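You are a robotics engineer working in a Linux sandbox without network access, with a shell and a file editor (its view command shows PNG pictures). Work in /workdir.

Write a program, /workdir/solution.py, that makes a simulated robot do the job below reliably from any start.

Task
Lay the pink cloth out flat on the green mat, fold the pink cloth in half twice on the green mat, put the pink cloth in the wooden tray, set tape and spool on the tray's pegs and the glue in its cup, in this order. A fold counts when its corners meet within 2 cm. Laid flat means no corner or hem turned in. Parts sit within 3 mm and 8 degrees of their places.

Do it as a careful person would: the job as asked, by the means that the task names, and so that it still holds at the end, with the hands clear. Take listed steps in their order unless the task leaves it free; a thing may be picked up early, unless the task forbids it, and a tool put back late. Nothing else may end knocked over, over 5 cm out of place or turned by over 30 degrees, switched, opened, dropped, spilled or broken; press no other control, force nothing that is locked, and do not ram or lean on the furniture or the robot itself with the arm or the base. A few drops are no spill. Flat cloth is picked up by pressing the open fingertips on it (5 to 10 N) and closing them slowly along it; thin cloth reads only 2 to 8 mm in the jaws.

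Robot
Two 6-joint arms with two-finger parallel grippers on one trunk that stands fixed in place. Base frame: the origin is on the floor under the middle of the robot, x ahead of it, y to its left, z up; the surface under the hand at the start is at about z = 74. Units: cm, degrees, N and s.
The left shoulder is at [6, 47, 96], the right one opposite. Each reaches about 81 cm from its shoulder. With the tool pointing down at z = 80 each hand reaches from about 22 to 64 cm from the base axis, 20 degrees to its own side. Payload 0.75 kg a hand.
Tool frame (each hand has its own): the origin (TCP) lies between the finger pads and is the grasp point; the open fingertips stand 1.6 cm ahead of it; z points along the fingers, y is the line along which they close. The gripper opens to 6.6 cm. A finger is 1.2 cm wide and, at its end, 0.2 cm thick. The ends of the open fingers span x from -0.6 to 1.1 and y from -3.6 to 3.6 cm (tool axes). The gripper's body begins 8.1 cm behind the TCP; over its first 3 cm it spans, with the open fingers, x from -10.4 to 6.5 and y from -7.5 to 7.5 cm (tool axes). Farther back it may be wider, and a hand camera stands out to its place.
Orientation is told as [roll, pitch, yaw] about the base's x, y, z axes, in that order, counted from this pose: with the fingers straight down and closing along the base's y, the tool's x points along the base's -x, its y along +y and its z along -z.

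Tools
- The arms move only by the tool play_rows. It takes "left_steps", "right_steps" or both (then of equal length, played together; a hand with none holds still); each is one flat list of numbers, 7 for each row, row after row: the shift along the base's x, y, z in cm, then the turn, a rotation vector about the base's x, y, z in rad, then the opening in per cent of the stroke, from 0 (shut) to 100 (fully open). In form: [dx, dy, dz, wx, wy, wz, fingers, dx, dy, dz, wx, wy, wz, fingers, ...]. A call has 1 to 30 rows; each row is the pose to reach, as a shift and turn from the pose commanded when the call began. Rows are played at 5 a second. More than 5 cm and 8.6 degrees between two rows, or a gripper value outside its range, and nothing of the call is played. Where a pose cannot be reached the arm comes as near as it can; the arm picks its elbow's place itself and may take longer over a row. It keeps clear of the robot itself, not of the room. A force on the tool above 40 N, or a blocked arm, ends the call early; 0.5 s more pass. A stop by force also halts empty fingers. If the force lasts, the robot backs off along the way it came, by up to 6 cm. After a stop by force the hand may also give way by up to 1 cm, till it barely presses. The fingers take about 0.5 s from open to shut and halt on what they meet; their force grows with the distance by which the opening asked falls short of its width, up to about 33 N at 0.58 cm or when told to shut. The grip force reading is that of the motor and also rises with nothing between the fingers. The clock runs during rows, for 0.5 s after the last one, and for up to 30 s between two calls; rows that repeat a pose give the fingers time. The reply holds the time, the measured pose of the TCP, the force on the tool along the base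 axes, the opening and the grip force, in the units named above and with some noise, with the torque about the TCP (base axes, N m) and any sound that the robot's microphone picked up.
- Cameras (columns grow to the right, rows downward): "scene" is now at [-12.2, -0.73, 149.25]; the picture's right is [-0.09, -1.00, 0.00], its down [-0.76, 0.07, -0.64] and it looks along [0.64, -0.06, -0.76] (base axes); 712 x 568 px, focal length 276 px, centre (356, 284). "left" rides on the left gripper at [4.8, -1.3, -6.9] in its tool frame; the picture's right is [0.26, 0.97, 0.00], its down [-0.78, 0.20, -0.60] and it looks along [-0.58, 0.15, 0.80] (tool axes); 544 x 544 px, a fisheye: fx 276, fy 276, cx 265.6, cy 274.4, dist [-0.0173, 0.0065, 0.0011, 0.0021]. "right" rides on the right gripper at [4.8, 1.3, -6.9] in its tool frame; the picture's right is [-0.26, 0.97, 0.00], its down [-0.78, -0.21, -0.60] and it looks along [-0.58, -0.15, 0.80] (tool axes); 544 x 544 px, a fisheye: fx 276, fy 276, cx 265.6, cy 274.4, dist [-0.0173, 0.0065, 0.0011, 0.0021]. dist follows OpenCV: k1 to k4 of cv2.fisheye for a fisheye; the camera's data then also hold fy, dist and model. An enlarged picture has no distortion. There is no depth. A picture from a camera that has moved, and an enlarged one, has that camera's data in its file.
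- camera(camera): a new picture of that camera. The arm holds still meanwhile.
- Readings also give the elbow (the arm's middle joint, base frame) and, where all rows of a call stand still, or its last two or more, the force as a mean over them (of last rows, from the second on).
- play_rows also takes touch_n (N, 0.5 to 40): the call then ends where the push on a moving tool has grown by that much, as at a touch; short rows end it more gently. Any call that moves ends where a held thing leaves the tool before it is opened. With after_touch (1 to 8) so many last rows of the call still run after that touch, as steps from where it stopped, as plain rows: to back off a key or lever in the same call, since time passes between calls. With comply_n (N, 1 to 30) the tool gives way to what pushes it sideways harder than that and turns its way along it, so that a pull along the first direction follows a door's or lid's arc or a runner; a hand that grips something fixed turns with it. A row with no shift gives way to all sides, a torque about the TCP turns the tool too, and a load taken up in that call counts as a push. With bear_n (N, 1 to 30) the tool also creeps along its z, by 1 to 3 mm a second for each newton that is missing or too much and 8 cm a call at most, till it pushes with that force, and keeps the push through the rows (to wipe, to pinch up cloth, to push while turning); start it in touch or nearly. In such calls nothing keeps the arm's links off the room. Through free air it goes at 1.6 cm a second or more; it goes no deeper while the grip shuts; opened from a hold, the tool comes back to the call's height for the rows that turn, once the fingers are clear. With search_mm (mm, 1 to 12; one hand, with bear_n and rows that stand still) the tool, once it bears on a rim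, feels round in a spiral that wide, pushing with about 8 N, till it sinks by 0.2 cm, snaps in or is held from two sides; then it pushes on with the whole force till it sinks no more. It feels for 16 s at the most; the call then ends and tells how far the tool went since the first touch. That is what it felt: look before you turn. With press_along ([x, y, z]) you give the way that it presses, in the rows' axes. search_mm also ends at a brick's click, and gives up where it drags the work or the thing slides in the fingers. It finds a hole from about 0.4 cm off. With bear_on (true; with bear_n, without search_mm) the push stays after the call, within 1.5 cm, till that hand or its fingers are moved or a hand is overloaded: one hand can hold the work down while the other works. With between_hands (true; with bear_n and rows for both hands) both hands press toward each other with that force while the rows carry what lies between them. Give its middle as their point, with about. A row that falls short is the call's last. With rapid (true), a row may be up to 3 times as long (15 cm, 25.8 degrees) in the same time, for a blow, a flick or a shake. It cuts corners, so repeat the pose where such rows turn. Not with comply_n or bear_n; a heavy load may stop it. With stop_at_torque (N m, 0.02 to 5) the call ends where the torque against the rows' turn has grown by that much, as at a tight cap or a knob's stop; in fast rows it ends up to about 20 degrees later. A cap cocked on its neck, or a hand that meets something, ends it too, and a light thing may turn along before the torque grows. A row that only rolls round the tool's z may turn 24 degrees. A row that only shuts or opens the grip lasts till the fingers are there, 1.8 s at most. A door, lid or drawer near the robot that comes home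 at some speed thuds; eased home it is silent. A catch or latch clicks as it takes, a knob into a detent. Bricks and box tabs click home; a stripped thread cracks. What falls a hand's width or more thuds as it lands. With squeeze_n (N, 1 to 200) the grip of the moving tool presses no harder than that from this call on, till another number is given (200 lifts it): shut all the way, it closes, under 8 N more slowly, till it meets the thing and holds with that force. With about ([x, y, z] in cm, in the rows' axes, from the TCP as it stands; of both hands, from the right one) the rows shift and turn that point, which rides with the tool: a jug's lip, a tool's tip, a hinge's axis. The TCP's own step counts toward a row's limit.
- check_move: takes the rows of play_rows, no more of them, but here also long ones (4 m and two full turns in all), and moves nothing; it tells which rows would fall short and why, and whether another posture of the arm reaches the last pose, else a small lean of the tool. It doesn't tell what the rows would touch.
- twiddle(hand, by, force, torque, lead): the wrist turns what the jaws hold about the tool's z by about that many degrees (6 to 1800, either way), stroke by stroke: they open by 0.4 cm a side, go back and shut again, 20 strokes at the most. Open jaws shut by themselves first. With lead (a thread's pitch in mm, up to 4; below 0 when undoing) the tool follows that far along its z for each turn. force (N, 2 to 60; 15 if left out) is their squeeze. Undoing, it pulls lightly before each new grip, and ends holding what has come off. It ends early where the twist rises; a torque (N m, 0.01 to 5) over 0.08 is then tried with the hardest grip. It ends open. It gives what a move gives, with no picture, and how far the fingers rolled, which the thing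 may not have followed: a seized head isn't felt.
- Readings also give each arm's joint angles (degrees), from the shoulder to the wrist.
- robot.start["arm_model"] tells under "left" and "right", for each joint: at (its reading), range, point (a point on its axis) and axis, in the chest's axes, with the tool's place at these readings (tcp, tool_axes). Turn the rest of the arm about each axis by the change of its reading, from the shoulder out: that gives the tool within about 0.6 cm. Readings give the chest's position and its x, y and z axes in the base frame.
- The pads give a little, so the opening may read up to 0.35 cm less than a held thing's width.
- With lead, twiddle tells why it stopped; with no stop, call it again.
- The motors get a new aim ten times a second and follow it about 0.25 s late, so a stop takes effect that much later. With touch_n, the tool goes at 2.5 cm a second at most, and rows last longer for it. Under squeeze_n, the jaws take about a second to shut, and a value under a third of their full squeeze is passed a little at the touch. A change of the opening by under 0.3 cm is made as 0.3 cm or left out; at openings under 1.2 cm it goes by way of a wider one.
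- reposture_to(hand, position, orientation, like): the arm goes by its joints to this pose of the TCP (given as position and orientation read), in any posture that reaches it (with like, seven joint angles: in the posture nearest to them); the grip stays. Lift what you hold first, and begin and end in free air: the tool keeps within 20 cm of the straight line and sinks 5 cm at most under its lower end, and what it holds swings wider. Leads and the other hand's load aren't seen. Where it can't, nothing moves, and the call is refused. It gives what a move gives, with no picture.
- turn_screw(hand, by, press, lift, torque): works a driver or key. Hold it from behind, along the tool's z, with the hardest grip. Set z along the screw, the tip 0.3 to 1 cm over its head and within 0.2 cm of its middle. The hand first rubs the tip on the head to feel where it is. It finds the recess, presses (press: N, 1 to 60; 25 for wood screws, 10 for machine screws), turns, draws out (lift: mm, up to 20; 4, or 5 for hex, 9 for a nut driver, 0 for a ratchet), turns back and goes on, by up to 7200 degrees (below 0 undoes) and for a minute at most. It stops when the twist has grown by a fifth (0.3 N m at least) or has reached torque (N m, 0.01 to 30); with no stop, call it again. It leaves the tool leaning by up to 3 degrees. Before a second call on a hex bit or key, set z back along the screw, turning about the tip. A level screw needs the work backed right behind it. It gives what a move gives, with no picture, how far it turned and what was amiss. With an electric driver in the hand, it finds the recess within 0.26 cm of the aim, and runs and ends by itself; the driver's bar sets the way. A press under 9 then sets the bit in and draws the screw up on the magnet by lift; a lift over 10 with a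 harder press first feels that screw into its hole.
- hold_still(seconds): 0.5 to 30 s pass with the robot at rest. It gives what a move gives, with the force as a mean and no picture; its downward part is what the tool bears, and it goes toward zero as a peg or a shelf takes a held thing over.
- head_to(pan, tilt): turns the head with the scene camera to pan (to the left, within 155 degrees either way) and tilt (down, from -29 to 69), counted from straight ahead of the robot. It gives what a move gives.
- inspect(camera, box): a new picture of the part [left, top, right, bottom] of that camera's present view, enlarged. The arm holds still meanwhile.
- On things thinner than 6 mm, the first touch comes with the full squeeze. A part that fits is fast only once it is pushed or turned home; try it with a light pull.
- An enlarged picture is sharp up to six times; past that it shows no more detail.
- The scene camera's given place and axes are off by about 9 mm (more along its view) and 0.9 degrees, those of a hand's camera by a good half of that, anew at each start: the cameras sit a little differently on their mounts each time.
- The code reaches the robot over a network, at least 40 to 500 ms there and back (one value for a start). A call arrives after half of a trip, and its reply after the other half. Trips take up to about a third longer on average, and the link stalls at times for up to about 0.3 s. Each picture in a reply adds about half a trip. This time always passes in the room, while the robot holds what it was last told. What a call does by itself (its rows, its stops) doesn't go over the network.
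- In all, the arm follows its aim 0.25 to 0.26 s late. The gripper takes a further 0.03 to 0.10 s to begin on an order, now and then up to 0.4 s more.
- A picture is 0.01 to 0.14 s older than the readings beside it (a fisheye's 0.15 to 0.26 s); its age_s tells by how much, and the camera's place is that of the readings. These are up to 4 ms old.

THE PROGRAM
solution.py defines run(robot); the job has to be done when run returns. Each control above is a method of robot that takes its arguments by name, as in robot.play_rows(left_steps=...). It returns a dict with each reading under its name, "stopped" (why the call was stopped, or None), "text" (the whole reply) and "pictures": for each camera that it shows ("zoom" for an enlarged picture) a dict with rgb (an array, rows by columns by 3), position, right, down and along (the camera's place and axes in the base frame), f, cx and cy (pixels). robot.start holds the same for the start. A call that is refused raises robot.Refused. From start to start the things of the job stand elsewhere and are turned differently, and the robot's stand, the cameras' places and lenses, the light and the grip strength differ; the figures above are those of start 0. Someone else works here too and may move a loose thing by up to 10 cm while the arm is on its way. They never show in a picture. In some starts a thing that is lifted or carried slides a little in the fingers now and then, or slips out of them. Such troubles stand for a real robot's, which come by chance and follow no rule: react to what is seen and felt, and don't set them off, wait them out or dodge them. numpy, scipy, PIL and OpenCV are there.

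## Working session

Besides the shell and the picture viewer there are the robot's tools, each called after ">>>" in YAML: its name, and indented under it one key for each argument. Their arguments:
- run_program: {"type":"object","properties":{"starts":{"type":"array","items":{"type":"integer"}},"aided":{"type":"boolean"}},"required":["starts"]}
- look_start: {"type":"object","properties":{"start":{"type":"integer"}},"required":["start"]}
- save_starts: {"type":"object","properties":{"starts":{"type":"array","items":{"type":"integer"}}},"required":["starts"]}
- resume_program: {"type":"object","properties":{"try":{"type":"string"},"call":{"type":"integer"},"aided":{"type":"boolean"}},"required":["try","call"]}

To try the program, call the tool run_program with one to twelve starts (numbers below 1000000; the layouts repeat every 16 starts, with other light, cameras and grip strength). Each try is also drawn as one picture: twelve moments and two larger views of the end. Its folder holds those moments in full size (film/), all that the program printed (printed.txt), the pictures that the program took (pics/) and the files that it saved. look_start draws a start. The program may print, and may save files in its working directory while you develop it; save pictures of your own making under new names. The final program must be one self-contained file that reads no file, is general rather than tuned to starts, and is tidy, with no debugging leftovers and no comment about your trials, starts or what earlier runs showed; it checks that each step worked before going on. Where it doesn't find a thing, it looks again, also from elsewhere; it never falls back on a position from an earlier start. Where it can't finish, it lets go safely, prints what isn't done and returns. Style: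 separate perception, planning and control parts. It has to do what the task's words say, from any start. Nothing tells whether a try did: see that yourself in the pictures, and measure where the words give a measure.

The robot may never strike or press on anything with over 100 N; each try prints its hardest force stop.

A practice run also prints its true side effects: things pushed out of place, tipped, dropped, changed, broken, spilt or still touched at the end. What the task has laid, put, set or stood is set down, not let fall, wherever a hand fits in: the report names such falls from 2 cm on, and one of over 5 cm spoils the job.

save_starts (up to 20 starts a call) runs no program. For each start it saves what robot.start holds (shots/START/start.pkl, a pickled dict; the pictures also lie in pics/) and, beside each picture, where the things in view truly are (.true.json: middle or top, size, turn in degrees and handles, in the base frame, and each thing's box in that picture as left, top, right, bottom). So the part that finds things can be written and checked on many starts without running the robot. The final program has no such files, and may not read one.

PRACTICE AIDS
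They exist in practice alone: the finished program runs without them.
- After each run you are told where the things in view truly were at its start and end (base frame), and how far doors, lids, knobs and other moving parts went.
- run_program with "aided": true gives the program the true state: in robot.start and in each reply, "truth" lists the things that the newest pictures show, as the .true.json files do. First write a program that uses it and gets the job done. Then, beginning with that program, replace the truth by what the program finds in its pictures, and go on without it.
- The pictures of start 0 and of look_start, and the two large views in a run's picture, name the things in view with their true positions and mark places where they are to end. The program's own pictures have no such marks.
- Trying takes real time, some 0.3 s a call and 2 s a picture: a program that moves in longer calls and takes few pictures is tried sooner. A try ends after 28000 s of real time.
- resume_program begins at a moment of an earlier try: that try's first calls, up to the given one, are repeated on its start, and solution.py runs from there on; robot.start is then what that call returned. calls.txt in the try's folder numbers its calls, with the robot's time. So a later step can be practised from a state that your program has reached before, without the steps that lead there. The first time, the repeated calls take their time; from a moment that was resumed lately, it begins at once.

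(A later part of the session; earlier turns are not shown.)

```bash
cd /workdir; cat src/20_cloth_vision.py
```

```text
# ======================================================================== perception: cloth

CLOTH_Z = MAT_Z + 0.3


class Corner(NamedTuple):
    xy: np.ndarray
    inward: np.ndarray
    angle: float
    cut: float = 0.0             # how far beyond the outline it lies, where its tip is turned under


def cloth_mask(rgb):
    return cv2.morphologyEx(colour_mask(rgb, (156, 3), 45, 70), cv2.MORPH_OPEN, disc(3))


def wrinkle_map(top):
    """From 0 where the cloth's shade is even to 1 at wrinkles and at the edges of layers; NaN off the cloth."""
    inside = cv2.erode(cloth_mask(top.rgb), disc(7)).astype(np.float32)
    shade = np.log(top.rgb[..., 1:].mean(2, dtype=np.float32) + 10.0)
    shade = cv2.GaussianBlur(shade * inside, (0, 0), 2.0) / np.maximum(cv2.GaussianBlur(inside, (0, 0), 2.0), 1e-3)
    return np.where(inside > 0, np.clip((np.hypot(*np.gradient(shade, top.cell)) - 0.05) / 0.12, 0.0, 1.0), np.nan)


class Outline:
    """The cloth's silhouette on the table, as evenly spaced points, counter-clockwise."""
    PITCH = 0.2

    def __init__(self, points, top):
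        self.top, self.wrinkles = top, None
        if cv2.contourArea(points.astype(np.float32), oriented=True) < 0:
            points = points[::-1]
        loop = np.vstack([points, points[:1]])
        run = np.r_[0.0, np.cumsum(np.linalg.norm(np.diff(loop, axis=0), axis=1))]
        steps = np.arange(0.0, run[-1], self.PITCH)
        self.points = np.c_[np.interp(steps, run, loop[:, 0]), np.interp(steps, run, loop[:, 1])]
        self.area = cv2.contourArea(self.points.astype(np.float32))
        self.middle = cv2.minAreaRect(self.points.astype(np.float32))[0] * np.ones(2)

    def depth(self, xy):
        """How far inside the outline a point lies; below zero outside."""
        return cv2.pointPolygonTest(self.points.astype(np.float32), (float(xy[0]), float(xy[1])), True)

    def roughness(self, points, margin):
        """The share of wrinkled cloth between these points and within a margin round them."""
        if self.wrinkles is None:
            self.wrinkles = wrinkle_map(self.top)
        ring = np.array([margin * toward(angle) for angle in range(0, 360, 45)])
        hull = cv2.convexHull(self.top.to_pixels(np.vstack([point + ring for point in points])).astype(np.int32))
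        values = self.wrinkles[cv2.fillConvexPoly(np.zeros(self.wrinkles.shape, np.uint8), hull, 1) > 0]
        return float(np.nanmean(values)) if np.isfinite(values).any() else 1.0

    def legs(self, length):
        k = int(length / self.PITCH)
        return np.roll(self.points, -k, 0) - self.points, np.roll(self.points, k, 0) - self.points

    def angles(self, length):
        ahead, behind = self.legs(length)
        return np.degrees(np.arctan2(cross2(ahead, behind), (ahead * behind).sum(1))) % 360.0

    def corner_at(self, index):
        ahead = self.legs(3.5)[0][index]
        angle = self.angles(3.5)[index]
        return Corner(self.points[index], toward(bearing(ahead) + angle / 2), angle)

    def corners(self, widest=135.0):
        angles = (self.angles(1.2) + self.angles(2.6)) / 2
        least = np.min([np.roll(angles, k) for k in range(-10, 11)], 0)
        return [self.corner_at(i) for i in np.nonzero((angles == least) & (angles < widest))[0]]

    def blunt_corners(self):
        """Corners whose tip is missing; each is put where its two long edges would meet."""
        polygon = cv2.approxPolyDP(cv2.convexHull(self.points.astype(np.float32)), 0.8, True)[:, 0].astype(float)
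        edges = [(a, b) for a, b in zip(polygon, np.roll(polygon, -1, 0)) if norm(b - a) > 11.0]
        corners = []
        for (before, end), (start, after) in zip(edges, edges[1:] + edges[:1]):
            ahead, behind = unit(after - start), unit(before - end)
            xy = crossing((start, ahead), (end, behind), end)
            if 1.0 < -self.depth(xy) < 5.5 and cross2(ahead, behind) > 0.85:
                corners.append(Corner(xy, unit(ahead + behind), math.degrees(math.acos(ahead @ behind)), -self.depth(xy)))
        return corners

    def farthest(self, score):
        """The corner at the point with the highest score."""
        return self.corner_at(int(np.argmax(score(self.points))))

    def overhang(self, xy, back, outward):
        """How far a held corner stands out from the fingertips at this point, backward and outward; None if unseen."""
        behind, beside = ((self.points - xy) @ np.array([back, outward]).T).T
        hem = (behind > 0.0) & (behind < 7.0) & (np.abs(beside + 0.2) < 0.7)
        corner = (behind > 0.0) & (behind < 7.0) & (np.abs(beside) < 4.5)
        return np.array([behind[hem].max(), beside[corner].max()]) if hem.any() else None

    def is_packet(self):
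        """Whether it has about the area and the size of the cloth folded twice."""
        radius = cv2.minEnclosingCircle(self.points.astype(np.float32))[1]
        return 0.18 < self.area / CLOTH ** 2 < 0.29 and radius < 0.4 * CLOTH

    def holds(self, other, margin):
        """Whether nearly all of another outline lies within this one, but for a margin."""
        return np.mean([self.depth(point) < -margin for point in other.points[::5]]) < 0.15


def find_cloth(view, centre, half, z=CLOTH_Z):
    top = TopView(view, centre, half, z)
    contour = largest_contour(cloth_mask(top.rgb))
    if contour is None or cv2.contourArea(contour) * top.cell ** 2 < 40.0:
        return None
    return Outline(top.to_base(cv2.approxPolyDP(contour, 1.0, True)[:, 0]), top)


class Hem(NamedTuple):
    """Two corners that look like the ends of one hem; the cloth lies to the left of the way between them."""
    first: Corner
    second: Corner
    doubt: float


def find_hems(outline):
    hems = []
    for first, second in itertools.permutations(outline.corners() + outline.blunt_corners(), 2):
        chord = second.xy - first.xy
        outside = cross2(outline.points - first.xy, unit(chord)).max()
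        slants = (wrap(bearing(first.inward) - bearing(chord) - 45.0),
                  wrap(bearing(second.inward) - bearing(chord) - 135.0))
        inside = -outline.depth(first.xy + chord / 2)
        if CLOTH - 11.0 < norm(chord) < CLOTH + 2.5 and max(outside, inside) < 4.5 and max(np.abs(slants)) < 45.0:
            doubt = (abs(norm(chord) - CLOTH) + outside + max(inside, 0.0) + sum(np.abs(slants)) / 15.0
                     + sum(abs(corner.angle - 90.0) / 15.0 + 0.8 * corner.cut for corner in (first, second)))
            hems.append(Hem(first, second, doubt))
    return sorted(hems, key=lambda hem: hem.doubt)


def hem_line(hem):
    """A point on a hem near its start, and the hem's direction; the corners themselves may be curled."""
    n = len(hem)
    if n < 40:
        return None
    return np.median(hem[12:min(45, n // 2)], 0), unit(hem[-n // 4:-n // 10].mean(0) - hem[n // 10:n // 4].mean(0))


def crossing(first, second, default):
    if first is None or second is None or abs(cross2(first[1], second[1])) < 0.5:
        return default
    return first[0] + first[1] * cross2(second[0] - first[0], second[1]) / cross2(first[1], second[1])


class Sheet:
    """An outline taken as a rectangle: its corners are far left, near left, near right and far right."""
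    DIAGONALS = np.array([[1, 1], [-1, 1], [-1, -1], [1, -1]])

    def __init__(self, outline, frame):
        self.outline = outline
        local = frame.to_local(outline.points)
        ends = np.array([np.argmax(local @ way) for way in self.DIAGONALS])
        hems = np.split(np.roll(outline.points, -ends[0], 0), (ends[1:] - ends[0]) % len(local))
        self.corners = np.array([crossing(hem_line(hems[k - 1][::-1]), hem_line(hems[k]), outline.points[ends[k]])
                                 for k in range(4)])
        chords = np.roll(self.corners, -1, 0) - self.corners
        self.middles = self.corners + chords / 2                  # left, near, right, far
        self.inwards = np.array([toward(bearing(chord) + 90.0) for chord in chords])
        self.sides = np.linalg.norm(chords, axis=1)
        self.diagonals = np.linalg.norm(self.corners[:2] - self.corners[2:], axis=1)
        self.chamfers = np.array([-outline.depth(corner) for corner in self.corners])
        self.dents = np.array([((hem[15:-15] - middle) @ inward).max(initial=0.0)
                               for hem, middle, inward in zip(hems, self.middles, self.inwards)])
        self.extent = np.abs(local).max()
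        self.cover = outline.area / CLOTH ** 2

    def flaw_as_open(self):
        """The worst departure from an open, flat cloth; up to 1 is good."""
        return max((1.0 - self.cover) / 0.05, (CLOTH - self.sides.min()) / 1.3, self.dents.max() / 1.3,
                   (CLOTH * math.sqrt(2) - self.diagonals.min()) / 1.8, self.chamfers.max() / 1.4)

    def flaw_as_folded(self, folds):
        """The worst departure from a cloth folded this often; a layer that misses its mate makes a side longer."""
        long = (self.sides > self.sides.mean()) & (folds == 1)
        excess = self.sides - np.where(long, CLOTH + 0.1, CLOTH / 2 - 0.4)
        return max(excess.max() / 1.0, -excess.min() / 1.8, abs(self.diagonals[0] - self.diagonals[1]) / 2.5,
                   self.dents.max() / 1.5, self.chamfers.max() / 1.8, abs(self.cover * 2 ** folds - 1.0) / 0.09)
```

```bash
cd /workdir; cat src/50_plan.py src/60_control.py
```

```text
# ======================================================================== planning: cloth

PINCH_WIDTH = 6.2
ARCH_WIDTH = 2.4                 # the fingers close to this to raise an arch
BLADE_WIDTH = 4.2                # their opening while one of them slips under it
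ARCH_BERTH = 5.5                 # from a corner to the arch
ARCH_INSET = 2.2                 # from the edge to the fingertips that raise it
PINCH_BERTH = 8.0                # a pinch that is nearer to a corner may leave it curled
BITE = 2.4                       # from the edge to the fingertips that hold it
TAIL = 2.0                       # from the corner, along the edge, to fingertips that hold it by its faces
LOOSE_TAIL = 3.0                 # the same at the corner of a flap, which may be curled
ASKEW_TAIL = 7.0                 # the same where a diagonal is to be missed, so that the other corners hang apart
LEAN = 45.0
SKIM = 0.35                      # how high over the floor a sliding finger is told to be


class Nook(NamedTuple):
    """A corner of the cloth and one of its two edges: the way along that edge, and the way inward from it."""
    xy: np.ndarray
    along: np.ndarray
    inward: np.ndarray

    def point(self, along, depth):
        return self.xy + along * self.along + depth * self.inward


def nook_at(outline, corner, way, distance):
    """The edge that leaves a corner counter-clockwise (1) or clockwise (-1), as it runs at about this distance."""
    edge = np.roll(outline.points, -np.linalg.norm(outline.points - corner.xy, axis=1).argmin(), 0)[::way]
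    lengths = np.linalg.norm(edge - corner.xy, axis=1)
    near, far = (edge[np.argmax(lengths > distance + k * PINCH_WIDTH / 2)] for k in (-1, 1))
    along = unit(far - near)
    return Nook(near + along * ((corner.xy - near) @ along), along, toward(bearing(along) + way * 90.0))


def near_nook(sheet, side):
    """The near corner of a rectangle on this hand's side, with its side edge."""
    near, far, edge = (1, 0, 0) if side == "left" else (2, 3, 2)
    return Nook(sheet.corners[near], unit(sheet.corners[far] - sheet.corners[near]), sheet.inwards[edge])


def standing_on(xy, heading, tilt):
    """The place at which the fingertips' lowest edge touches the mat at this point."""
    edge = turn("ZY", [heading, -tilt]) @ TOOL_DOWN @ [0.55 * np.clip(tilt / 6.0, -1.0, 1.0), 0.0, 0.0]
    return Place(at(xy, MAT_Z) - edge, heading, tilt)


def plan_touch(arm, xy, heading):
    """The most upright place with both fingertips on the mat about this point, or None if it is out of reach."""
    tilt = arm.level_tilt(at(xy, MAT_Z + 3.0), heading)
    if tilt is None or abs(arm.spin(xy, heading)) > Arm.MOST_SPIN:
        return None
    return standing_on(xy, heading, tilt)


class Blade(NamedTuple):
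    """A hand that is rolled over to one side, so that its lower finger can slide under the cloth."""
    arm: Arm
    heading: float
    roll: float

    def place(self, xy, height, width):
        """The hand's place with its lower fingertip this high over a point of the mat."""
        place = Place(at(xy, MAT_Z + height), self.heading, 0.0, self.roll)
        R = self.arm.rotation(place)
        return place.moved(R[:, 1] * np.sign(R[2, 1]) * width / 2 + 0.6 * abs(R[2, 0]) * UP)


def blade_toward(arm, way, roll):
    """The blade whose fingers point along this bearing."""
    return Blade(arm, way - math.copysign(90.0, roll), roll)


class Stroke(NamedTuple):
    """The way on which a blade's lower finger crosses the cloth's edge at this point, along a floor at this level."""
    blade: Blade
    edge: np.ndarray
    inward: np.ndarray
    floor: float

    def slant(self):
        """Pushing straight out from its shoulder the arm would dig the finger in, so the way goes more across."""
        off = wrap(bearing(self.inward) - self.blade.arm.azimuth(self.edge))
        return math.copysign(np.clip(85.0 - abs(off), 0.0, 38.0), off)

    def point(self, depth):
        return self.edge + depth * toward(bearing(self.inward) + self.slant()) / math.cos(math.radians(self.slant()))

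    def place(self, depth, height, width):
        return self.blade.place(self.point(depth), self.floor - MAT_Z + height, width)


class Grip(NamedTuple):
    """How a hand takes the cloth: it presses its open fingertips on it at stand, and closes them.

    With no blade that is a pinch. With one it only raises an arch in the edge; the blade then slips
    under the arch and along to the corner, and holds that by its faces, which leaves no crease.
    """
    side: str
    stand: Place
    cost: float = 0.0
    nook: Nook = None
    blade: Blade = None
    tail: float = TAIL

    def costing(self, more):
        return self._replace(cost=self.cost + more)


def cheapest(grips):
    return min(filter(None, grips), key=lambda grip: grip.cost, default=None)


def plan_pinch(room, outline, nook, distance, inset=BITE, swings=(0, 180, 20, -20, 160, -160)):
    """The pinch that closes along a nook's edge, this far from its corner, or None."""
    def fingertips(shift):
        return [nook.point(distance + k * PINCH_WIDTH / 2, shift) for k in (-1, 1)]

    def depth(shift):
        return min(inset, *map(outline.depth, fingertips(shift)))

    arm, shift = room.arm, max(np.arange(1.0, 6.0, 0.1), key=lambda s: depth(s) - 0.1 * s)
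    cost = 6.0 * outline.roughness([nook.xy, *fingertips(shift)], 1.0) + 3.0 * max(1.5 - depth(shift), 0.0)
    stands = [plan_touch(arm, nook.point(distance, shift), bearing(nook.inward) + swing) for swing in swings]
    return cheapest(Grip(arm.side, stand, cost + (abs(stand.tilt) + abs(arm.spin(stand.p, stand.heading)) / 4.0
                                                  + 8.0 * rank) / 40.0, nook)
                    for rank, stand in enumerate(stands) if stand and room.hand_clearance(stand, PINCH_WIDTH) > 0.3)


def plan_bite(room, outline, nook, berth=ARCH_BERTH, tail=TAIL, either_way=False):
    """The grip on a nook's edge by its faces, or None. The hand leans to its own side, unless either way will do."""
    arch = plan_pinch(room, outline, nook, berth, ARCH_INSET, (0, 180, 15, -15, 165, -165))
    if arch is None or outline.depth(nook.point(berth, -3.0)) > -1.5:
        return None
    tail = next((t for t in np.arange(tail, berth, 0.3) if outline.depth(nook.point(t, BITE)) > 1.3), berth)
    own = -SIGN[arch.side]
    rolls = [own * LEAN, own * (LEAN - 9.0)] + [-own * LEAN, -own * (LEAN - 9.0), own * (LEAN - 15.0)] * either_way
    for swing, roll in itertools.product((0.0, 15.0, -15.0, 30.0, -30.0), rolls):
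        blade = blade_toward(room.arm, bearing(nook.inward) + swing, roll)
        mouth, corner = blade.place(nook.point(berth, -2.0), 0.1, BLADE_WIDTH), blade.place(nook.point(tail, BITE), 0.6, 1.0)
        rising = [corner.moved(9.0 * u * UP)._replace(roll=(1.0 - u) * roll) for u in (0.3, 0.6, 1.0)]
        if (room.arm.can_take(corner, *rising) and room.arm.can_take(mouth)
                and min(room.hand_clearance(place, BLADE_WIDTH) for place in (mouth, corner)) > 0.3):
            return arch._replace(blade=blade, tail=tail).costing(abs(swing) / 30.0 + (LEAN - abs(roll)) / 20.0)
    return None


def leaning_apart(grip, berth):
    """The grip for a narrow strip, where the hands must lean apart; that makes the fingertips creep inward."""
    return grip._replace(stand=standing_on(grip.nook.point(berth, ARCH_INSET - 0.6), bearing(grip.nook.inward), 33.0))


def corner_grips(room, outline, corner, tail, cost):
    """The best grip by the faces and the best pinch on each edge of a loose corner; a pinch may catch other layers."""
    def bite(way, berth):
        grip = plan_bite(room, outline, nook_at(outline, corner, way, berth), berth, tail, either_way=True)
        return grip and grip.costing(0.2 * (berth - ARCH_BERTH))

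    def pinch(way, berth):
        grip = plan_pinch(room, outline, nook_at(outline, corner, way, berth), berth)
        return grip and grip.costing(4.0 + 0.5 * (PINCH_BERTH - berth))

    grips = [cheapest(bite(way, berth) for berth in {max(ARCH_BERTH, tail), ASKEW_TAIL}) for way in (1, -1)]
    grips += [cheapest(pinch(way, berth) for berth in (PINCH_BERTH, PINCH_BERTH - 2.0)) for way in (1, -1)]
    return [grip.costing(cost + max(corner.angle - 95.0, 0.0) / 20.0) for grip in grips if grip]


def heap_grips(room, outline, preferred):
    """Grips on a heap; smooth flaps that stand out cost least, as do those in the preferred direction."""
    def cost(corner):
        offset = corner.xy - outline.middle
        return max(corner.angle - 70.0, 0.0) / 40.0 - 0.1 * norm(offset) - 0.2 * offset @ preferred

    corners = sorted(outline.corners(150.0), key=cost)[:5] or [outline.farthest(lambda p: -p[:, 0])]
    return [grip for corner in corners for grip in corner_grips(room, outline, corner, LOOSE_TAIL, cost(corner))]


def far_tip(outline, held):
    return outline.farthest(lambda p: np.linalg.norm(p - held, axis=1))


def tip_grips(room, outline, held, tail):
    """Grips on the corners of a trail that lie farthest from where it was held."""
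    tip = far_tip(outline, held)
    corners = [tip] + [corner for corner in outline.corners() if norm(corner.xy - tip.xy) > 3.0]
    shortfalls = [norm(tip.xy - held) - norm(corner.xy - held) for corner in corners]
    return [grip for corner, short in zip(corners, shortfalls) if short < 4.0
            for grip in corner_grips(room, outline, corner, tail, 0.6 * short)]


def trailing_grips(room, outline, held, other):
    """Grips on the corners of a cloth laid down from two points; best is a neighbour of the corner still held."""
    along = unit(other - held)
    deepest = np.abs(cross2(along, outline.points - held)).max()
    grips = []
    for corner in outline.corners(155.0):
        offset = corner.xy - held
        depth, beyond = abs(cross2(along, offset)), max(norm(offset) - CLOTH, 0.0)
        if norm(offset) > 17.0 and depth > 0.6 * deepest:
            cost = 0.2 * (offset @ along) + 0.6 * (deepest - depth) + 1.2 * beyond
            grips += corner_grips(room, outline, corner, ASKEW_TAIL if beyond > 2.0 else LOOSE_TAIL, cost)
    return grips


def open_ends(outline):
    """The hems that are likely to be whole ends, each with the bearing that it faces.

    The far end is where the hands let go last; unless the cloth is nearly open, its edge is a crease.
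    """
    ends = [(wrap(bearing(hem.second.xy - hem.first.xy) - 90.0), hem) for hem in find_hems(outline) if hem.doubt < 11.0]
    return [(facing, hem) for facing, hem in ends if abs(facing) > 60.0 or outline.area > 0.85 * CLOTH ** 2]


def end_grips(rooms, outline):
    """The best pair of grips on the side hems at one end of the cloth, or None; the near end is preferred."""
    options = []
    for facing, hem in open_ends(outline):
        corners = [(hem.first, -1), (hem.second, 1)][::1 if abs(facing) > 60.0 else -1]
        awkward = np.interp(abs(facing), (20.0, 90.0, 160.0), (2.5, 5.0, 0.0))
        bites, pinches = [], []
        for side, (corner, way) in zip(SIDES, corners):
            berth = max(ARCH_BERTH, 1.4 * corner.cut + 3.3)
            bites.append(plan_bite(rooms[side], outline, nook_at(outline, corner, way, berth), berth))
            berth = max(PINCH_BERTH, berth)
            pinches.append(plan_pinch(rooms[side], outline, nook_at(outline, corner, way, berth), berth))
        options += [(hem.doubt + awkward + extra + sum(grip.cost for grip in grips), grips)
                    for extra, grips in ((0.0, bites), (6.0, pinches))
                    if all(grips) and norm(grips[0].stand.p - grips[1].stand.p) > 20.5]
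    return min(options, key=lambda option: option[0])[1] if options else None


def room_on_mat(mat, handy, half_size):
    """The middle, nearest to a handy point, for a thing that is to lie well within the mat."""
    room = MAT_HALF - 2.5 - np.asarray(half_size)
    return mat.to_base(np.clip(mat.to_local(handy), -room, room))


def sideways_place(side, p, heading, phase):
    """A hand that leans to its own side, and is turned about its fingers by phase, its top going forward."""
    R = turn("ZYX", [heading, 0.0, -SIGN[side] * LEAN]) @ TOOL_DOWN @ turn("z", -SIGN[side] * phase)
    heading, pitch, roll = Rotation.from_matrix(R @ TOOL_DOWN).as_euler("ZYX", degrees=True)
    return Place(p, heading, -pitch, roll)

# ======================================================================== control

class Rig:
    """Moves the hands in true coordinates and takes calibrated pictures."""

    def __init__(self, robot):
        self.robot, self.reply = robot, robot.start
        self.arms = {side: Arm(side, robot.start) for side in SIDES}
        self.lag = {side: np.zeros(6) for side in SIDES}
        self.opening = {side: STROKE for side in SIDES}
        self.empty = {side: 0.0 for side in SIDES}
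        self.aim = {}
        for side, arm in self.arms.items():
            p, R = arm.read_pose(robot.start)
            self.aim[side] = Place(p + R @ TIPS, bearing(-R[:, 0]))
        self.scene = View(robot.start["pictures"]["scene"])
        self.mat = self.tray = None
        self.standing = {}

    # ---- readings

    def joints(self, side):
        arm = self.arms[side]
        return arm.inverse(*arm.read_pose(self.reply))

    def pose(self, side):
        return self.arms[side].true_pose(self.joints(side))

    def place(self, side):
        return self.aim[side]._replace(p=self.tips(side))

    def tips(self, side):
        p, R = self.pose(side)
        return p + R @ TIPS

    def width(self, side):
        return self.reply[side + "_width"]

    # ---- pictures

    def scene_view(self, points):
        """An enlarged picture of the scene camera that shows these points."""
        pixels = self.scene.pixels(points)
        size = np.array(self.scene.rgb.shape[1::-1])
        box = np.r_[np.clip(pixels.min(0), 0, size - 20), np.clip(pixels.max(0), 20, size)]
        reply = self.robot.inspect(camera="scene", box=[int(v) for v in box])
        return View(reply["pictures"]["zoom"]).posed(self.scene.p, self.scene.R)

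    def table_view(self, centre, half, height=5.0):
        half = np.broadcast_to(half, 2)
        return self.scene_view([at(centre[:2] + half * [i, j], z) for i in (-1, 1) for j in (-1, 1)
                                for z in (TABLE_Z, TABLE_Z + height)])

    def hand_view(self, side, learn=False):
        """A hand camera's picture; with learn, the mat in it also refines the arm's model."""
        arm = self.arms[side]
        view = View(self.robot.camera(camera=side)["pictures"][side])
        if learn:
            guess = arm.corrected(view)
            located = locate_on_mat(guess, self.mat)
            if located and (len(arm.sightings) < 3 or norm(located.p - guess.p) < 1.0):
                if len(arm.tip_rays) < 5 and self.width(side) > STROKE - 0.1:
                    arm.learn_fingertips(view)
                arm.learn(view, located)
        return arm.corrected(view)

    def survey(self):
        """Finds the tray, to the right of the mat, and the feet of the parts; the right hand is to be parked."""
        centre = self.mat.to_base([0.0, -38.0])
        for half in ((28.0, 30.0), (36.0, 42.0)):
            view = self.table_view(centre, half, 10.0)
            tray = find_tray(view, centre)
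            if tray is not None:
                break
            self.go("right", self.rest_place("right").moved([-6.0, -14.0, 6.0]))
        else:
            raise Trouble("the tray is not in view")
        self.tray, self.standing = tray, {}
        for part in PARTS:
            self.spot(view, part, tray.to_base([-14.0, 0.0]), 32.0)

    def spot(self, view, part, centre, half):
        """Notes where a part stands, if this view shows it on the table, the mat or the tray."""
        foot = find_part(view, part, centre, half)
        if foot is None or self.level_at(foot) != TABLE_Z:
            foot = find_part(view, part, centre, half, TRAY_Z) if foot is None else foot
            foot = None if foot is None else find_part(view, part, foot, 2.0, self.level_at(foot))
        if foot is not None:
            self.standing[part] = foot

    def level_at(self, xy):
        x, y = self.tray.to_local(xy)
        if TRAY_NEAR - 1.0 < x < TRAY_HALF and abs(y) < TRAY_HALF + 1.0:
            return TRAY_Z
        return MAT_Z if np.abs(self.mat.to_local(xy)).max() < MAT_HALF else TABLE_Z

    def room(self, side):
        return Room(self.arms[side], self.tray, self.standing, self.tips(OTHER[side]))

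    # ---- motion

    def _leg(self, starts, ends, speed):
        """Joint readings for the rows of one straight leg, the same number for each hand."""
        turns = {s: self.arms[s].way_round(starts[s], ends[s]) for s in ends}
        size = max(max(norm(ends[s].p - starts[s].p), abs(turns[s]) / 3,
                       norm(np.subtract(ends[s][2:], starts[s][2:])) / 3) for s in ends)
        count = 2 + int(size / 1.5)
        tracks, effort = {}, np.full(count - 1, 1e-6)
        for side, end in ends.items():
            tracks[side] = self.arms[side].track(starts[side], end, turns[side], count)
            p, R = self.arms[side].forward(tracks[side])
            angles = np.linalg.norm(turn_vector(R[1:] @ R[:-1].transpose(0, 2, 1)), axis=1)
            effort = np.max([effort, np.linalg.norm(np.diff(p, axis=0), axis=1) / speed, np.degrees(angles) / 6.8], 0)
        run = np.r_[0.0, np.cumsum(effort)]
        marks = np.linspace(0.0, run[-1], math.ceil(run[-1]) + 1)
        return {s: np.array([np.interp(marks, run, joint) for joint in t.T]).T for s, t in tracks.items()}

    def _commands(self, side, track):
        """Commanded joints for a track, led ahead of it by each joint's friction band."""
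        now = self.joints(side)
        fade = np.clip(1.0 - np.arange(len(track)) / min(len(track) - 1, 6), 0.0, 1.0)[:, None]
        track = track + fade * (now - track[0])
        lags, anchor = [self.lag[side]], now.copy()
        for q in track[1:]:
            moves = np.abs(q - anchor) > 0.001
            lags.append(np.where(moves, np.sign(q - anchor) * Arm.FRICTION, lags[-1]))
            anchor[moves] = q[moves]
        self.lag[side] = lags[-1]
        return track + np.array(lags)

    def follow(self, paths, speed=3.6, settle=0, opening=None, may_stop=False, **options):
        """Moves one or both hands through lists of places; speed is in cm a row."""
        starts, legs = {side: self.place(side) for side in paths}, []
        for ends in zip(*paths.values()):
            ends = dict(zip(paths, ends))
            legs.append(self._leg(starts, ends, speed))
            starts = ends
        poses = {}
        for side in paths:
            track = np.vstack([legs[0][side][:1]] + [leg[side][1:] for leg in legs])
            poses[side] = self._commands(side, track)
            self.aim[side] = starts[side]
            if opening is not None:
                self.opening[side] = opening
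        while self._too_long(poses).any():
            gaps = np.nonzero(self._too_long(poses))[0]
            poses = {s: np.insert(q, gaps + 1, (q[gaps] + q[gaps + 1]) / 2, 0) for s, q in poses.items()}
        poses = {s: self.arms[s].forward(np.vstack([q] + [q[-1:]] * settle)) for s, q in poses.items()}
        count = len(next(iter(poses.values()))[0]) - 1
        bounds = np.linspace(0, count, math.ceil(count / 30) + 1).round().astype(int)
        for first, last in zip(bounds[:-1], bounds[1:]):
            rows = {side: np.c_[p[first + 1:last + 1] - p[first], turn_vector(R[first + 1:last + 1] @ R[first].T),
                                np.full(last - first, self.opening[side])] for side, (p, R) in poses.items()}
            stopped = self.play(rows, **options)
            if stopped:
                for side in paths:
                    self.lag[side] = np.zeros(6)
                    self.aim[side] = self.place(side)._replace(heading=bearing(self.pose(side)[1][:, 1]) - 90.0)
                if may_stop:
                    return stopped
                raise Trouble(stopped)
        return None

    def _too_long(self, commands):
        long = False
        for side, q in commands.items():
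            p, R = self.arms[side].forward(q)
            turns = np.linalg.norm(turn_vector(R[1:] @ R[:-1].transpose(0, 2, 1)), axis=1)
            long = long | (np.linalg.norm(np.diff(p, axis=0), axis=1) > 4.9) | (np.degrees(turns) > 8.4)
        return long

    def play(self, rows, **options):
        """Plays rows whose last column is the opening in cm; returns why it stopped, if it did."""
        scale = [1, 1, 1, 1, 1, 1, 100.0 / STROKE]
        steps = {side + "_steps": [round(float(v), 5) for v in (np.asarray(r) * scale).ravel()]
                 for side, r in rows.items()}
        self.reply = self.robot.play_rows(**steps, **options)
        return self.reply["stopped"]

    def go(self, side, *places, **options):
        return self.follow({side: places}, **options)

    def reach(self, side, place, tolerance, tries=3, speed=2.0):
        """Goes to a place and corrects until the hand is there."""
        for _ in range(tries):
            if norm(self.tips(side) - place.p) < tolerance:
                break
            self.go(side, place, settle=1, speed=speed)

    def home_in(self, places, tolerance, slack=0.0):
        """Comes down to places the same way each time, so that the joints' friction repeats, till they are met.

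        Up to slack is borne in other directions than that in which the fingers close.
        """
        def is_met(side, place):
            miss = self.tips(side) - place.p
            return abs(miss[:2] @ toward(place.heading + 90.0)) < tolerance and norm(miss) < max(tolerance, slack)

        for _ in range(4):
            backs = {side: at(0.8 * toward(self.arms[side].azimuth(p.p) + 140.0), 1.1) for side, p in places.items()}
            self.follow({side: [p.moved(backs[side])._replace(roll=p.roll + 1.5), p] for side, p in places.items()},
                        speed=0.7, settle=1)
            places = {side: place for side, place in places.items() if not is_met(side, place)}
            if not places:
                break

    def sink(self, side, depth, **options):
        """Goes slowly straight down, with no allowance for joints that turn round."""
        depths = np.linspace(0.0, depth, 2 + int(depth / 0.2))[1:]
        return self.play({side: [[0, 0, -d, 0, 0, 0, self.opening[side]] for d in depths]}, **options)

    def fingers(self, sides, *openings, **options):
        """Works the fingers through these openings while the hands stand still."""
        for side in sides:
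            self.opening[side] = openings[-1]
        return self.play({side: [[0, 0, 0, 0, 0, 0, w] for w in openings] for side in sides}, **options)

    def rest_place(self, side):
        p = at(self.arms[side].shoulder[:2] + 27.0 * toward(-SIGN[side] * 8.0), 102.0)
        return Place(p, self.arms[side].azimuth(p))

    def way_up(self, side, z):
        """Places that lift a hand to at least this height, and then to where it can turn clear of the other one."""
        start, away = self.place(side), (self.tips(side) - self.tips(OTHER[side]))[:2]
        top = self.arms[side].upright(start).at_height(max(start.p[2], z))
        return [start.at_height(min(start.p[2] + 4.0, top.p[2])), top.moved(at(unit(away) * np.clip(27.0 - norm(away), 0.0, 8.0), 0.0))]

    def park(self, *sides):
        """Lifts open hands and takes them out of the scene camera's way."""
        paths = {side: self.way_up(side, 86.0) + [self.rest_place(side)] for side in sides
                 if norm(self.tips(side) - self.rest_place(side).p) > 2.0}
        if paths:
            self.follow(paths, may_stop=True)
        for side in paths:
            twist, bend = self.reply[side + "_joint angles"][4:6]
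            if abs(twist) > 60.0 or bend < 20.0 or norm(self.tips(side) - self.rest_place(side).p) > 5.0:
                self.untangle(side)

    def untangle(self, side):
        """Brings an arm that has stuck, or whose wrist has turned over, to its rest place in its usual posture."""
        rest = self.rest_place(side)
        self.go(side, self.place(side).at_height(max(self.tips(side)[2], 97.0)), may_stop=True)
        self.reply = self.robot.reposture_to(hand=side, position=[float(v) for v in rest.p + TIP_AHEAD * UP],
                                             orientation=[0.0, 0.0, rest.heading],
                                             like=list(self.robot.start[side + "_joint angles"]))
        self.lag[side], self.aim[side] = np.zeros(6), rest

    def gather(self, sides, opening):
        """Presses the open fingertips on the table and closes them slowly along it."""
        width = self.opening[sides[0]]
        closing = np.linspace(width, opening, 1 + math.ceil((width - opening) / 0.9))
        if self.fingers(sides, *[width] * 11, *closing, opening, opening, bear_n=6.0, press_along=DOWNWARD):
            self.fingers(sides, opening, opening)

    def shut(self, *sides):
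        if self.fingers(sides, 0.0):
            self.fingers(sides, 0.0)

    def holds(self, side):
        return self.opening[side] == 0.0 and self.width(side) > self.empty[side] + 0.105

    def let_go_safely(self):
        """Lowers what the hands hold until it is borne, opens them and takes them away."""
        try:
            for side in SIDES:
                if self.holds(side):
                    self.go(side, self.place(side).at_height(TABLE_Z + 1.5), speed=1.0, touch_n=8.0, may_stop=True)
            self.fingers(SIDES, STROKE)
            self.park(*SIDES)
        except (Trouble, self.robot.Refused) as trouble:
            print("could not take the hands away:", trouble)

    # ---- calibration

    def calibrate(self):
        """Ties the scene camera and both arms to the mat, whose lines give true poses."""
        self.follow({side: [self.rest_place(side)] for side in SIDES}, opening=0.0, settle=3)
        self.empty = {side: self.width(side) for side in SIDES}
        self.scene = View(self.robot.camera(camera="scene")["pictures"]["scene"])
        mat = find_mat(self.scene)
        if mat is None:
            raise Trouble("the mat is not in view")
        view = self.table_view(mat.origin, MAT_HALF + 4.0, 0.0)
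        mat = find_mat(view) or mat
        fit = fit_grid(view, mat.yaw, rough=False)
        if fit is not None:
            R, phase, height = fit
            view = view.posed(at(view.p, MAT_Z + height), turn("z", mat.yaw) @ R)
            mat = mat._replace(origin=(find_mat(view) or mat).origin)
            mat = mat._replace(origin=mat.to_base(wrap(mat.to_local(view.p) - phase, 2.0)))
            self.scene = self.scene.posed(view.p, view.R)
        self.mat = mat
        near = ((-15, 16, 86, 0), (-14, 17, 82, 55), (6, 17, 83, -10), (-3, 15, 79, -45), (-3, 4, 84, -35))
        turns = {"left": (0, 1, 2, 3, 4), "right": (4, 3, 2, 1, 0)}
        for step in range(len(near)):
            paths = {}
            for side in SIDES:
                x, y, z, spin = near[turns[side][step]]
                p = at(mat.to_base([x, SIGN[side] * y]), z)
                paths[side] = [Place(p, self.arms[side].azimuth(p) + SIGN[side] * spin)]
            self.follow(paths, opening=STROKE, settle=2)
            for side in SIDES:
                self.hand_view(side, learn=True)
        if min(len(arm.sightings) for arm in self.arms.values()) < 2:
            raise Trouble("the hand cameras do not see the mat")
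        self.park(*SIDES)
        self.survey()
```

```bash
cd /workdir; cat src/70_spread.py
```

```text
# ======================================================================== the job: cloth

class ClothHands:
    """Finds the cloth, takes hold of it and lets go of it."""

    def __init__(self, rig):
        self.rig = rig

    def holding(self):
        return [side for side in SIDES if self.rig.holds(side)]

    def look(self):
        """The cloth's outline; where it is missing or cut off, the free hands leave and the view widens."""
        rig, centre = self.rig, np.array([47.0, 12.0])
        outline = find_cloth(rig.table_view(centre, (27.0, 48.0)), centre, 60.0)
        if outline is None or np.abs(outline.points - centre)[:, 1].max() > 47.0:
            rig.park(*[side for side in SIDES if side not in self.holding()])
            outline = find_cloth(rig.table_view(centre * [1, 0], (40.0, 75.0)), centre * [1, 0], 75.0)
        if outline is None:
            raise Trouble("the cloth is not in view")
        return outline

    def hover(self, outline, places, opening):
        """Takes hands to just over these places, and makes sure that a loose cloth still lies as it did."""
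        rig, loose = self.rig, not self.holding()
        rig.follow({side: rig.way_up(side, MAT_Z + 9.0) + [place.moved(9.0 * UP), place.moved(3.0 * UP)]
                    for side, place in places.items()}, opening=opening)
        if loose:
            now = find_cloth(rig.table_view(outline.middle, 32.0), outline.middle, 36.0)
            if now is not None and not outline.holds(now, 1.3):
                raise Trouble("the cloth has been moved")

    def take(self, outline, grips, arch_width=ARCH_WIDTH):
        """Takes the cloth with these grips, which are of one kind; tells whether all their hands hold it."""
        rig, sides = self.rig, [grip.side for grip in grips]
        self.hover(outline, {grip.side: grip.stand for grip in grips}, PINCH_WIDTH)
        rig.follow({grip.side: [grip.stand.moved(0.5 * UP)] for grip in grips}, speed=1.2, settle=1)
        if grips[0].blade is None:
            rig.gather(sides, 0.0)
            return self.lift(sides, 3.0)
        rig.gather(sides, arch_width)
        self.slip_under(grips)
        return all(rig.holds(side) for side in sides)

    def slip_under(self, grips):
        """Hands that have just raised arches lean over, slide a finger under them, go on to the corners, and shut.

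        They go to their corners in turn, since together they would drag the cloth along.
        """
        rig, depth, strokes = self.rig, BITE + 0.3, {}
        for grip in grips:
            edge = grip.nook.point((rig.tips(grip.side)[:2] - grip.nook.xy) @ grip.nook.along, 0.3)
            strokes[grip.side] = Stroke(grip.blade, edge, grip.nook.inward, rig.level_at(edge))
        rig.follow({side: [rig.place(side).moved(4.0 * UP), stroke.place(-3.0, 5.0, 0.0)._replace(roll=stroke.blade.roll / 5)]
                    for side, stroke in strokes.items()}, speed=1.5, opening=ARCH_WIDTH)
        self.slide_in(strokes, BLADE_WIDTH)
        rig.follow({side: [stroke.place(depth - 0.6, 0.5, BLADE_WIDTH)] for side, stroke in strokes.items()}, speed=0.8)
        for grip in grips:
            corner, floor = grip.nook.point(grip.tail, depth), strokes[grip.side].floor - MAT_Z
            rig.go(grip.side, grip.blade.place(corner, floor + 0.6, BLADE_WIDTH), speed=0.8, settle=1)
            rig.go(grip.side, *[grip.blade.place(corner, floor + 0.8, width) for width in (2.0, 1.0)], opening=2.0, speed=0.8)
            rig.shut(grip.side)

    def slide_in(self, strokes, width):
        """The lower fingers come down before the edge and cross it along the floor; if one catches, a little higher."""
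        def paths(*steps):
            return {side: [stroke.place(depth, height, width) for depth, height in steps] for side, stroke in strokes.items()}

        rig = self.rig
        rig.follow(paths((-3.5, 2.5), (-2.0, 0.8)), opening=width, speed=2.0, settle=2)
        if rig.follow(paths((-1.4, SKIM), (0.7, SKIM)), speed=0.5, touch_n=22.0, may_stop=True):
            rig.follow({side: [rig.place(side).moved(0.6 * UP), *path] for side, path in paths((0.7, SKIM + 0.3)).items()},
                       speed=0.5)

    def slide_round(self, outline, places):
        """Shut fingertips press lightly on the cloth and slide it; places tells where they are from 0 to 1 of the way."""
        rig, pressing = self.rig, dict(bear_n=2.0, press_along=DOWNWARD)
        self.hover(outline, places(0.0), 0.0)
        rig.follow({side: [place.moved(1.1 * UP)] for side, place in places(0.0).items()}, speed=1.2, settle=1)
        rig.fingers(SIDES, *[0.0] * 9, **pressing)
        steps = [places(u) for u in np.linspace(0.0, 1.0, 7)[1:]]
        rig.follow({side: [step[side].at_height(rig.tips(side)[2]) for step in steps] for side in SIDES}, speed=1.3, **pressing)
        rig.park(*SIDES)

    def lift(self, sides, height):
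        """Lifts hands that have just shut on the cloth; tells whether they all hold it."""
        rig = self.rig
        rig.follow({side: [rig.place(side).moved(height * UP)] for side in sides}, speed=1.5, may_stop=True)
        return all(rig.holds(side) for side in sides)

    def release(self, *sides, park=True, gap=1.4):
        """Opens the fingers; those of a hand that is rolled over open only by a gap, and are drawn out backward."""
        rig = self.rig
        rolled = [side for side in sides if abs(rig.aim[side].roll) > 20.0]
        for group, opening in (([side for side in sides if side not in rolled], PINCH_WIDTH),
                               ([side for side in rolled if rig.opening[side] < gap], gap)):
            if group:
                rig.fingers(group, opening)
        if rolled:
            backs = {side: -unit(rig.pose(side)[1][:2, 2]) for side in rolled}
            rig.follow({side: [rig.place(side).moved(at(d * back, z)) for d, z in ((2.0, 1.0), (4.0, 2.0), (6.0, 6.0))]
                        for side, back in backs.items()}, speed=1.2, may_stop=True)
        if park:
            rig.park(*sides)

    def put_down(self):
        """Lowers whatever the hands still hold, and lets go of it."""
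        rig, held = self.rig, self.holding()
        if any(rig.tips(side)[2] > MAT_Z + 4.0 for side in held):
            rig.follow({side: [rig.place(side).at_height(MAT_Z + 3.0)._replace(tilt=0.0)] for side in held}, may_stop=True)
        self.release(*SIDES)


class Pair:
    """Two upright hands on the cloth, which move like the ends of one bar so that the cloth is never twisted.

    The bar's heading is the way that it faces with the left hand on its left. The drape is the way
    in which the cloth leaves the hands: 0 is ahead, 90 downward and 180 backward.
    """
    drape = 90.0

    def __init__(self, rig):
        self.rig = rig
        left, right = (rig.tips(side)[:2] for side in SIDES)
        self.middle, self.heading, self.span = (left + right) / 2, bearing(left - right) - 90.0, norm(left - right)
        self.offsets = {side: rig.aim[side].heading - self.heading for side in SIDES}

    def hand_place(self, side, p, heading, drape):
        return self.rig.arms[side].allowed(Place(p, heading + self.offsets[side]))

    def places(self, middle, height, drape=90.0, heading=None):
        heading = self.heading if heading is None else heading
        return {side: self.hand_place(side, at(middle + SIGN[side] * toward(heading + 90.0) * self.span / 2, MAT_Z + height),
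                                      heading, drape) for side in SIDES}

    def follow(self, *steps, **options):
        self.rig.follow({side: [step[side] for step in steps] for side in SIDES}, **options)
        if not all(self.rig.holds(side) for side in SIDES):
            raise Trouble("the cloth has slipped out")

    def hang(self, middle, height):
        """Lifts the cloth clear of the table and turns the bar square to the mat."""
        turning = wrap(self.rig.mat.yaw - self.heading)
        steps = [self.places(self.middle + u * (middle - self.middle), np.interp(u, (0, 1), (12.0, height)),
                             np.interp(u, (-0.3, 0.7), (self.drape, 90.0)), self.heading + u * turning)
                 for u in (0.1, 0.35, 0.7, 1.0)]
        self.heading += turning
        self.follow({side: self.rig.place(side).moved(4.0 * UP) for side in SIDES}, *steps, speed=3.0, settle=1)

    def stretch(self, most):
        """Draws the hands apart until the cloth between them is taut, or this long."""
        rig = self.rig
        for side in 3 * SIDES:
            before = self.span
            if before > most - 2.0:
                self.span = max(before, min(before + 1.0, most))
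                return
            rig.fingers([side], *[0.0] * 10, bear_n=2.0, press_along=[0, SIGN[side], 0])
            self.span = norm(rig.tips("left") - rig.tips("right"))
            if self.span - before < 1.2:
                self.span -= 0.5
                return


class LeaningPair(Pair):
    """Two hands that hold the corners of one end by their faces; they lean outward and turn over with the cloth."""

    def __init__(self, rig, body):
        """Body is the way along the side hems from the corners that are held."""
        super().__init__(rig)
        self.drape = 0.0 if toward(self.heading) @ body > 0 else 180.0

    def hand_place(self, side, p, heading, drape):
        return sideways_place(side, p, heading, max(drape - self.drape, -60.0))

    def set_down(self, goal, approach):
        """Lays the held end down going forward; the approach gives how far short of the goal it is, its height and drape."""
        steps = approach + ((2.5, 5.5, 148.0), (0.5, 3.0, 160.0))
        self.follow(*[self.places(goal - short * toward(self.heading), height, drape) for short, height, drape in steps],
                    speed=1.7, settle=1)
        self.follow(self.places(goal, 1.8, 160.0), speed=1.0, settle=1)


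class Spreader(ClothHands):
    """Opens the cloth out by hanging it up and laying it down as a trail, from better grips each time."""
    # The way down on which the free hem is only just dragged, so that it cannot tuck itself under.
    DESCENT = ((34.5, 32.5, 90.0), (31.0, 31.0, 90.0), (27.0, 29.0, 90.0), (21.0, 25.0, 93.0), (15.0, 20.0, 98.0),
               (9.5, 13.5, 110.0), (5.5, 8.8, 130.0))
    ONE_LAYER = 0.215            # the most that a single layer reads between the fingers

    def __init__(self, rig, folded):
        super().__init__(rig)
        self.goal = room_on_mat(rig.mat, (47.0, -2.0), CLOTH / 2)
        self.preferred = unit([1.0, 1.0]) * folded       # where a folded cloth has its open corners
        self.lays = 0            # lays from two hands since the cloth was last taken as a heap
        self.near_misses = 0     # lays that left the cloth nearly flat
        self.heaps = 0           # times that it was taken as a heap
        self.clean = []          # the hands that hold a corner and nothing else, the latest last

    def run(self):
        """Works on the cloth until it lies flat on the mat."""
        for _ in range(40):
            try:
                sheet = Sheet(self.look(), self.rig.mat)
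                if self.is_flat(sheet) and self.is_placed(sheet):
                    return
                self.work_on(sheet)
            except Trouble as trouble:
                print("spreading:", trouble)
                self.put_down()
        raise Trouble("the cloth does not lie flat")

    def is_flat(self, sheet):
        """Handling leaves creases, so that small flaws count for less after several lays."""
        return sheet.flaw_as_open() < min(0.8 + 0.15 * self.near_misses, 1.6)

    def is_placed(self, sheet):
        rig = self.rig
        return (sheet.extent < MAT_HALF - 0.3 and norm(sheet.corners.mean(0) - self.goal) < 5.0
                and all(plan_bite(rig.room(side), sheet.outline, near_nook(sheet, side)) for side in SIDES))

    def work_on(self, sheet):
        is_open = sheet.cover > (0.45 if self.lays else 0.6) and self.lays < (10 if sheet.cover > 0.85 else 5)
        grips = is_open and end_grips({side: self.rig.room(side) for side in SIDES}, sheet.outline)
        if grips:
            self.near_misses += sheet.flaw_as_open() < 2.5
            self.lays += 1
            self.lay_from_end(sheet.outline, grips)
        else:
            self.lays, self.clean = 0, []
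            self.find_diagonal(sheet.outline)
            self.find_end()
            self.lays = 1

    def take_one_of(self, sides, outline, find, first=0):
        """One of these hands takes one of the grips that find offers, the cheapest first; returns that hand."""
        for tries in range(first, first + 3):
            grips = sorted((grip for side in sides for grip in find(self.rig.room(side), outline)), key=lambda grip: grip.cost)
            if not grips:
                break
            grip = grips[tries % len(grips)]
            self.clean = [side for side in self.clean if side != grip.side and self.rig.holds(side)]
            if self.take(outline, [grip]):
                thin = self.rig.width(grip.side) < self.rig.empty[grip.side] + self.ONE_LAYER
                self.clean += [grip.side] * bool(grip.blade and grip.tail < ASKEW_TAIL and thin)
                return grip.side
            self.release(grip.side)
            outline = self.look()
        raise Trouble("the hand found no hold")

    def trail(self, side):
        """Hangs the cloth from one hand and lays it down behind that hand; returns its outline."""
        rig, sign = self.rig, SIGN[side]
        top, low = np.array([27.0, -sign * 13.0, 123.0]), np.array([67.0, sign * 13.0, MAT_Z + 2.0])
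        top, low = (Place(p, -sign * 35.0) for p in (top, low))
        upright = rig.arms[side].upright(rig.place(side)).moved(8.0 * UP)
        rig.go(side, upright, upright.at_height(max(upright.p[2], 100.0)), top, settle=3)
        rig.go(side, low.moved(at(4.0 * unit((top.p - low.p)[:2]), 1.5)), low, speed=3.0)
        outline = self.look()
        if not rig.holds(side) or outline.depth(low.p) < -12.0:
            raise Trouble("the cloth has slipped out")
        return outline

    def find_diagonal(self, outline):
        """Passes the trail's tip from hand to hand until they hold it far apart, one of them by a corner alone."""
        side = self.take_one_of(SIDES, outline, lambda room, o: heap_grips(room, o, self.preferred), self.heaps // 2)
        self.heaps, self.preferred = self.heaps + 1, np.zeros(2)
        for trails, least in enumerate((30.0, 30.0, 27.0, 25.0, 25.0)):
            outline, held = self.trail(side), self.rig.tips(side)[:2]
            length = norm(far_tip(outline, held).xy - held)
            if length < least:
                self.release(side)
                outline = self.look()
            tail = ASKEW_TAIL if self.clean and length > CLOTH + 4.0 else LOOSE_TAIL
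            side = self.take_one_of([hand for hand in SIDES if hand not in self.holding()], outline,
                                    lambda room, o: tip_grips(room, o, held, tail))
            if len(self.holding()) == 2:
                if self.clean or trails >= 2:
                    self.clean = self.clean or [side]
                    return
                self.release(OTHER[side])
        raise Trouble("the cloth stays bunched")

    def lay_roughly(self, y, most):
        """Hangs the cloth from both hands, at most this far apart, and lays it down behind them."""
        pair = Pair(self.rig)
        pair.hang(np.array([32.0, y]), CLOTH + 1.0)
        pair.stretch(most)
        pair.follow(pair.places(np.array([25.0, y]), CLOTH), settle=4)
        pair.follow(*[pair.places(np.array([x, y]), z) for x, z in ((33.0, 30.0), (44.0, 22.0), (57.0, 8.0), (64.0, 2.0))],
                    speed=2.5)
        if pair.span < 19.0:
            raise Trouble("the hands hold the cloth too close together")

    def find_end(self):
        """Lays the cloth from both hands; one keeps its corner and the other takes a trailing one, until a whole end trails."""
        rig, keeper = self.rig, self.clean[-1]
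        for lays in range(4):
            picker = OTHER[keeper]
            self.lay_roughly(0.0, CLOTH + 3.0)
            outline, held, other = self.look(), rig.tips(keeper)[:2], rig.tips(picker)[:2]
            if lays == 3 or (outline.area > 0.5 * CLOTH ** 2 and any(abs(facing) > 140.0 for facing, _ in open_ends(outline))):
                break
            self.release(picker, park=False)
            self.take_one_of([picker], outline, lambda room, o: trailing_grips(room, o, held, other))
            keeper = self.clean[-1] if self.clean else picker
        self.release(*SIDES)

    def lay_from_end(self, outline, grips):
        """Hangs the cloth from both corners of one end, and lays it down so that it is drawn smooth at the last."""
        if not self.take(outline, grips):
            raise Trouble("a corner is not in the hand")
        if grips[0].blade is None:
            self.lay_roughly(0.0, CLOTH - 2 * BITE)
        else:
            pair, ahead = LeaningPair(self.rig, grips[0].nook.along), toward(self.rig.mat.yaw)
            end = self.goal + (CLOTH / 2 - TAIL) * ahead
            pair.hang(end - 31.0 * ahead, CLOTH + 1.5)
            pair.stretch(CLOTH - 2 * BITE)
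            pair.follow(pair.places(end - 37.5 * ahead, CLOTH + 1.0), speed=2.0, settle=4)
            pair.set_down(end, self.DESCENT)
        self.release(*SIDES)
```

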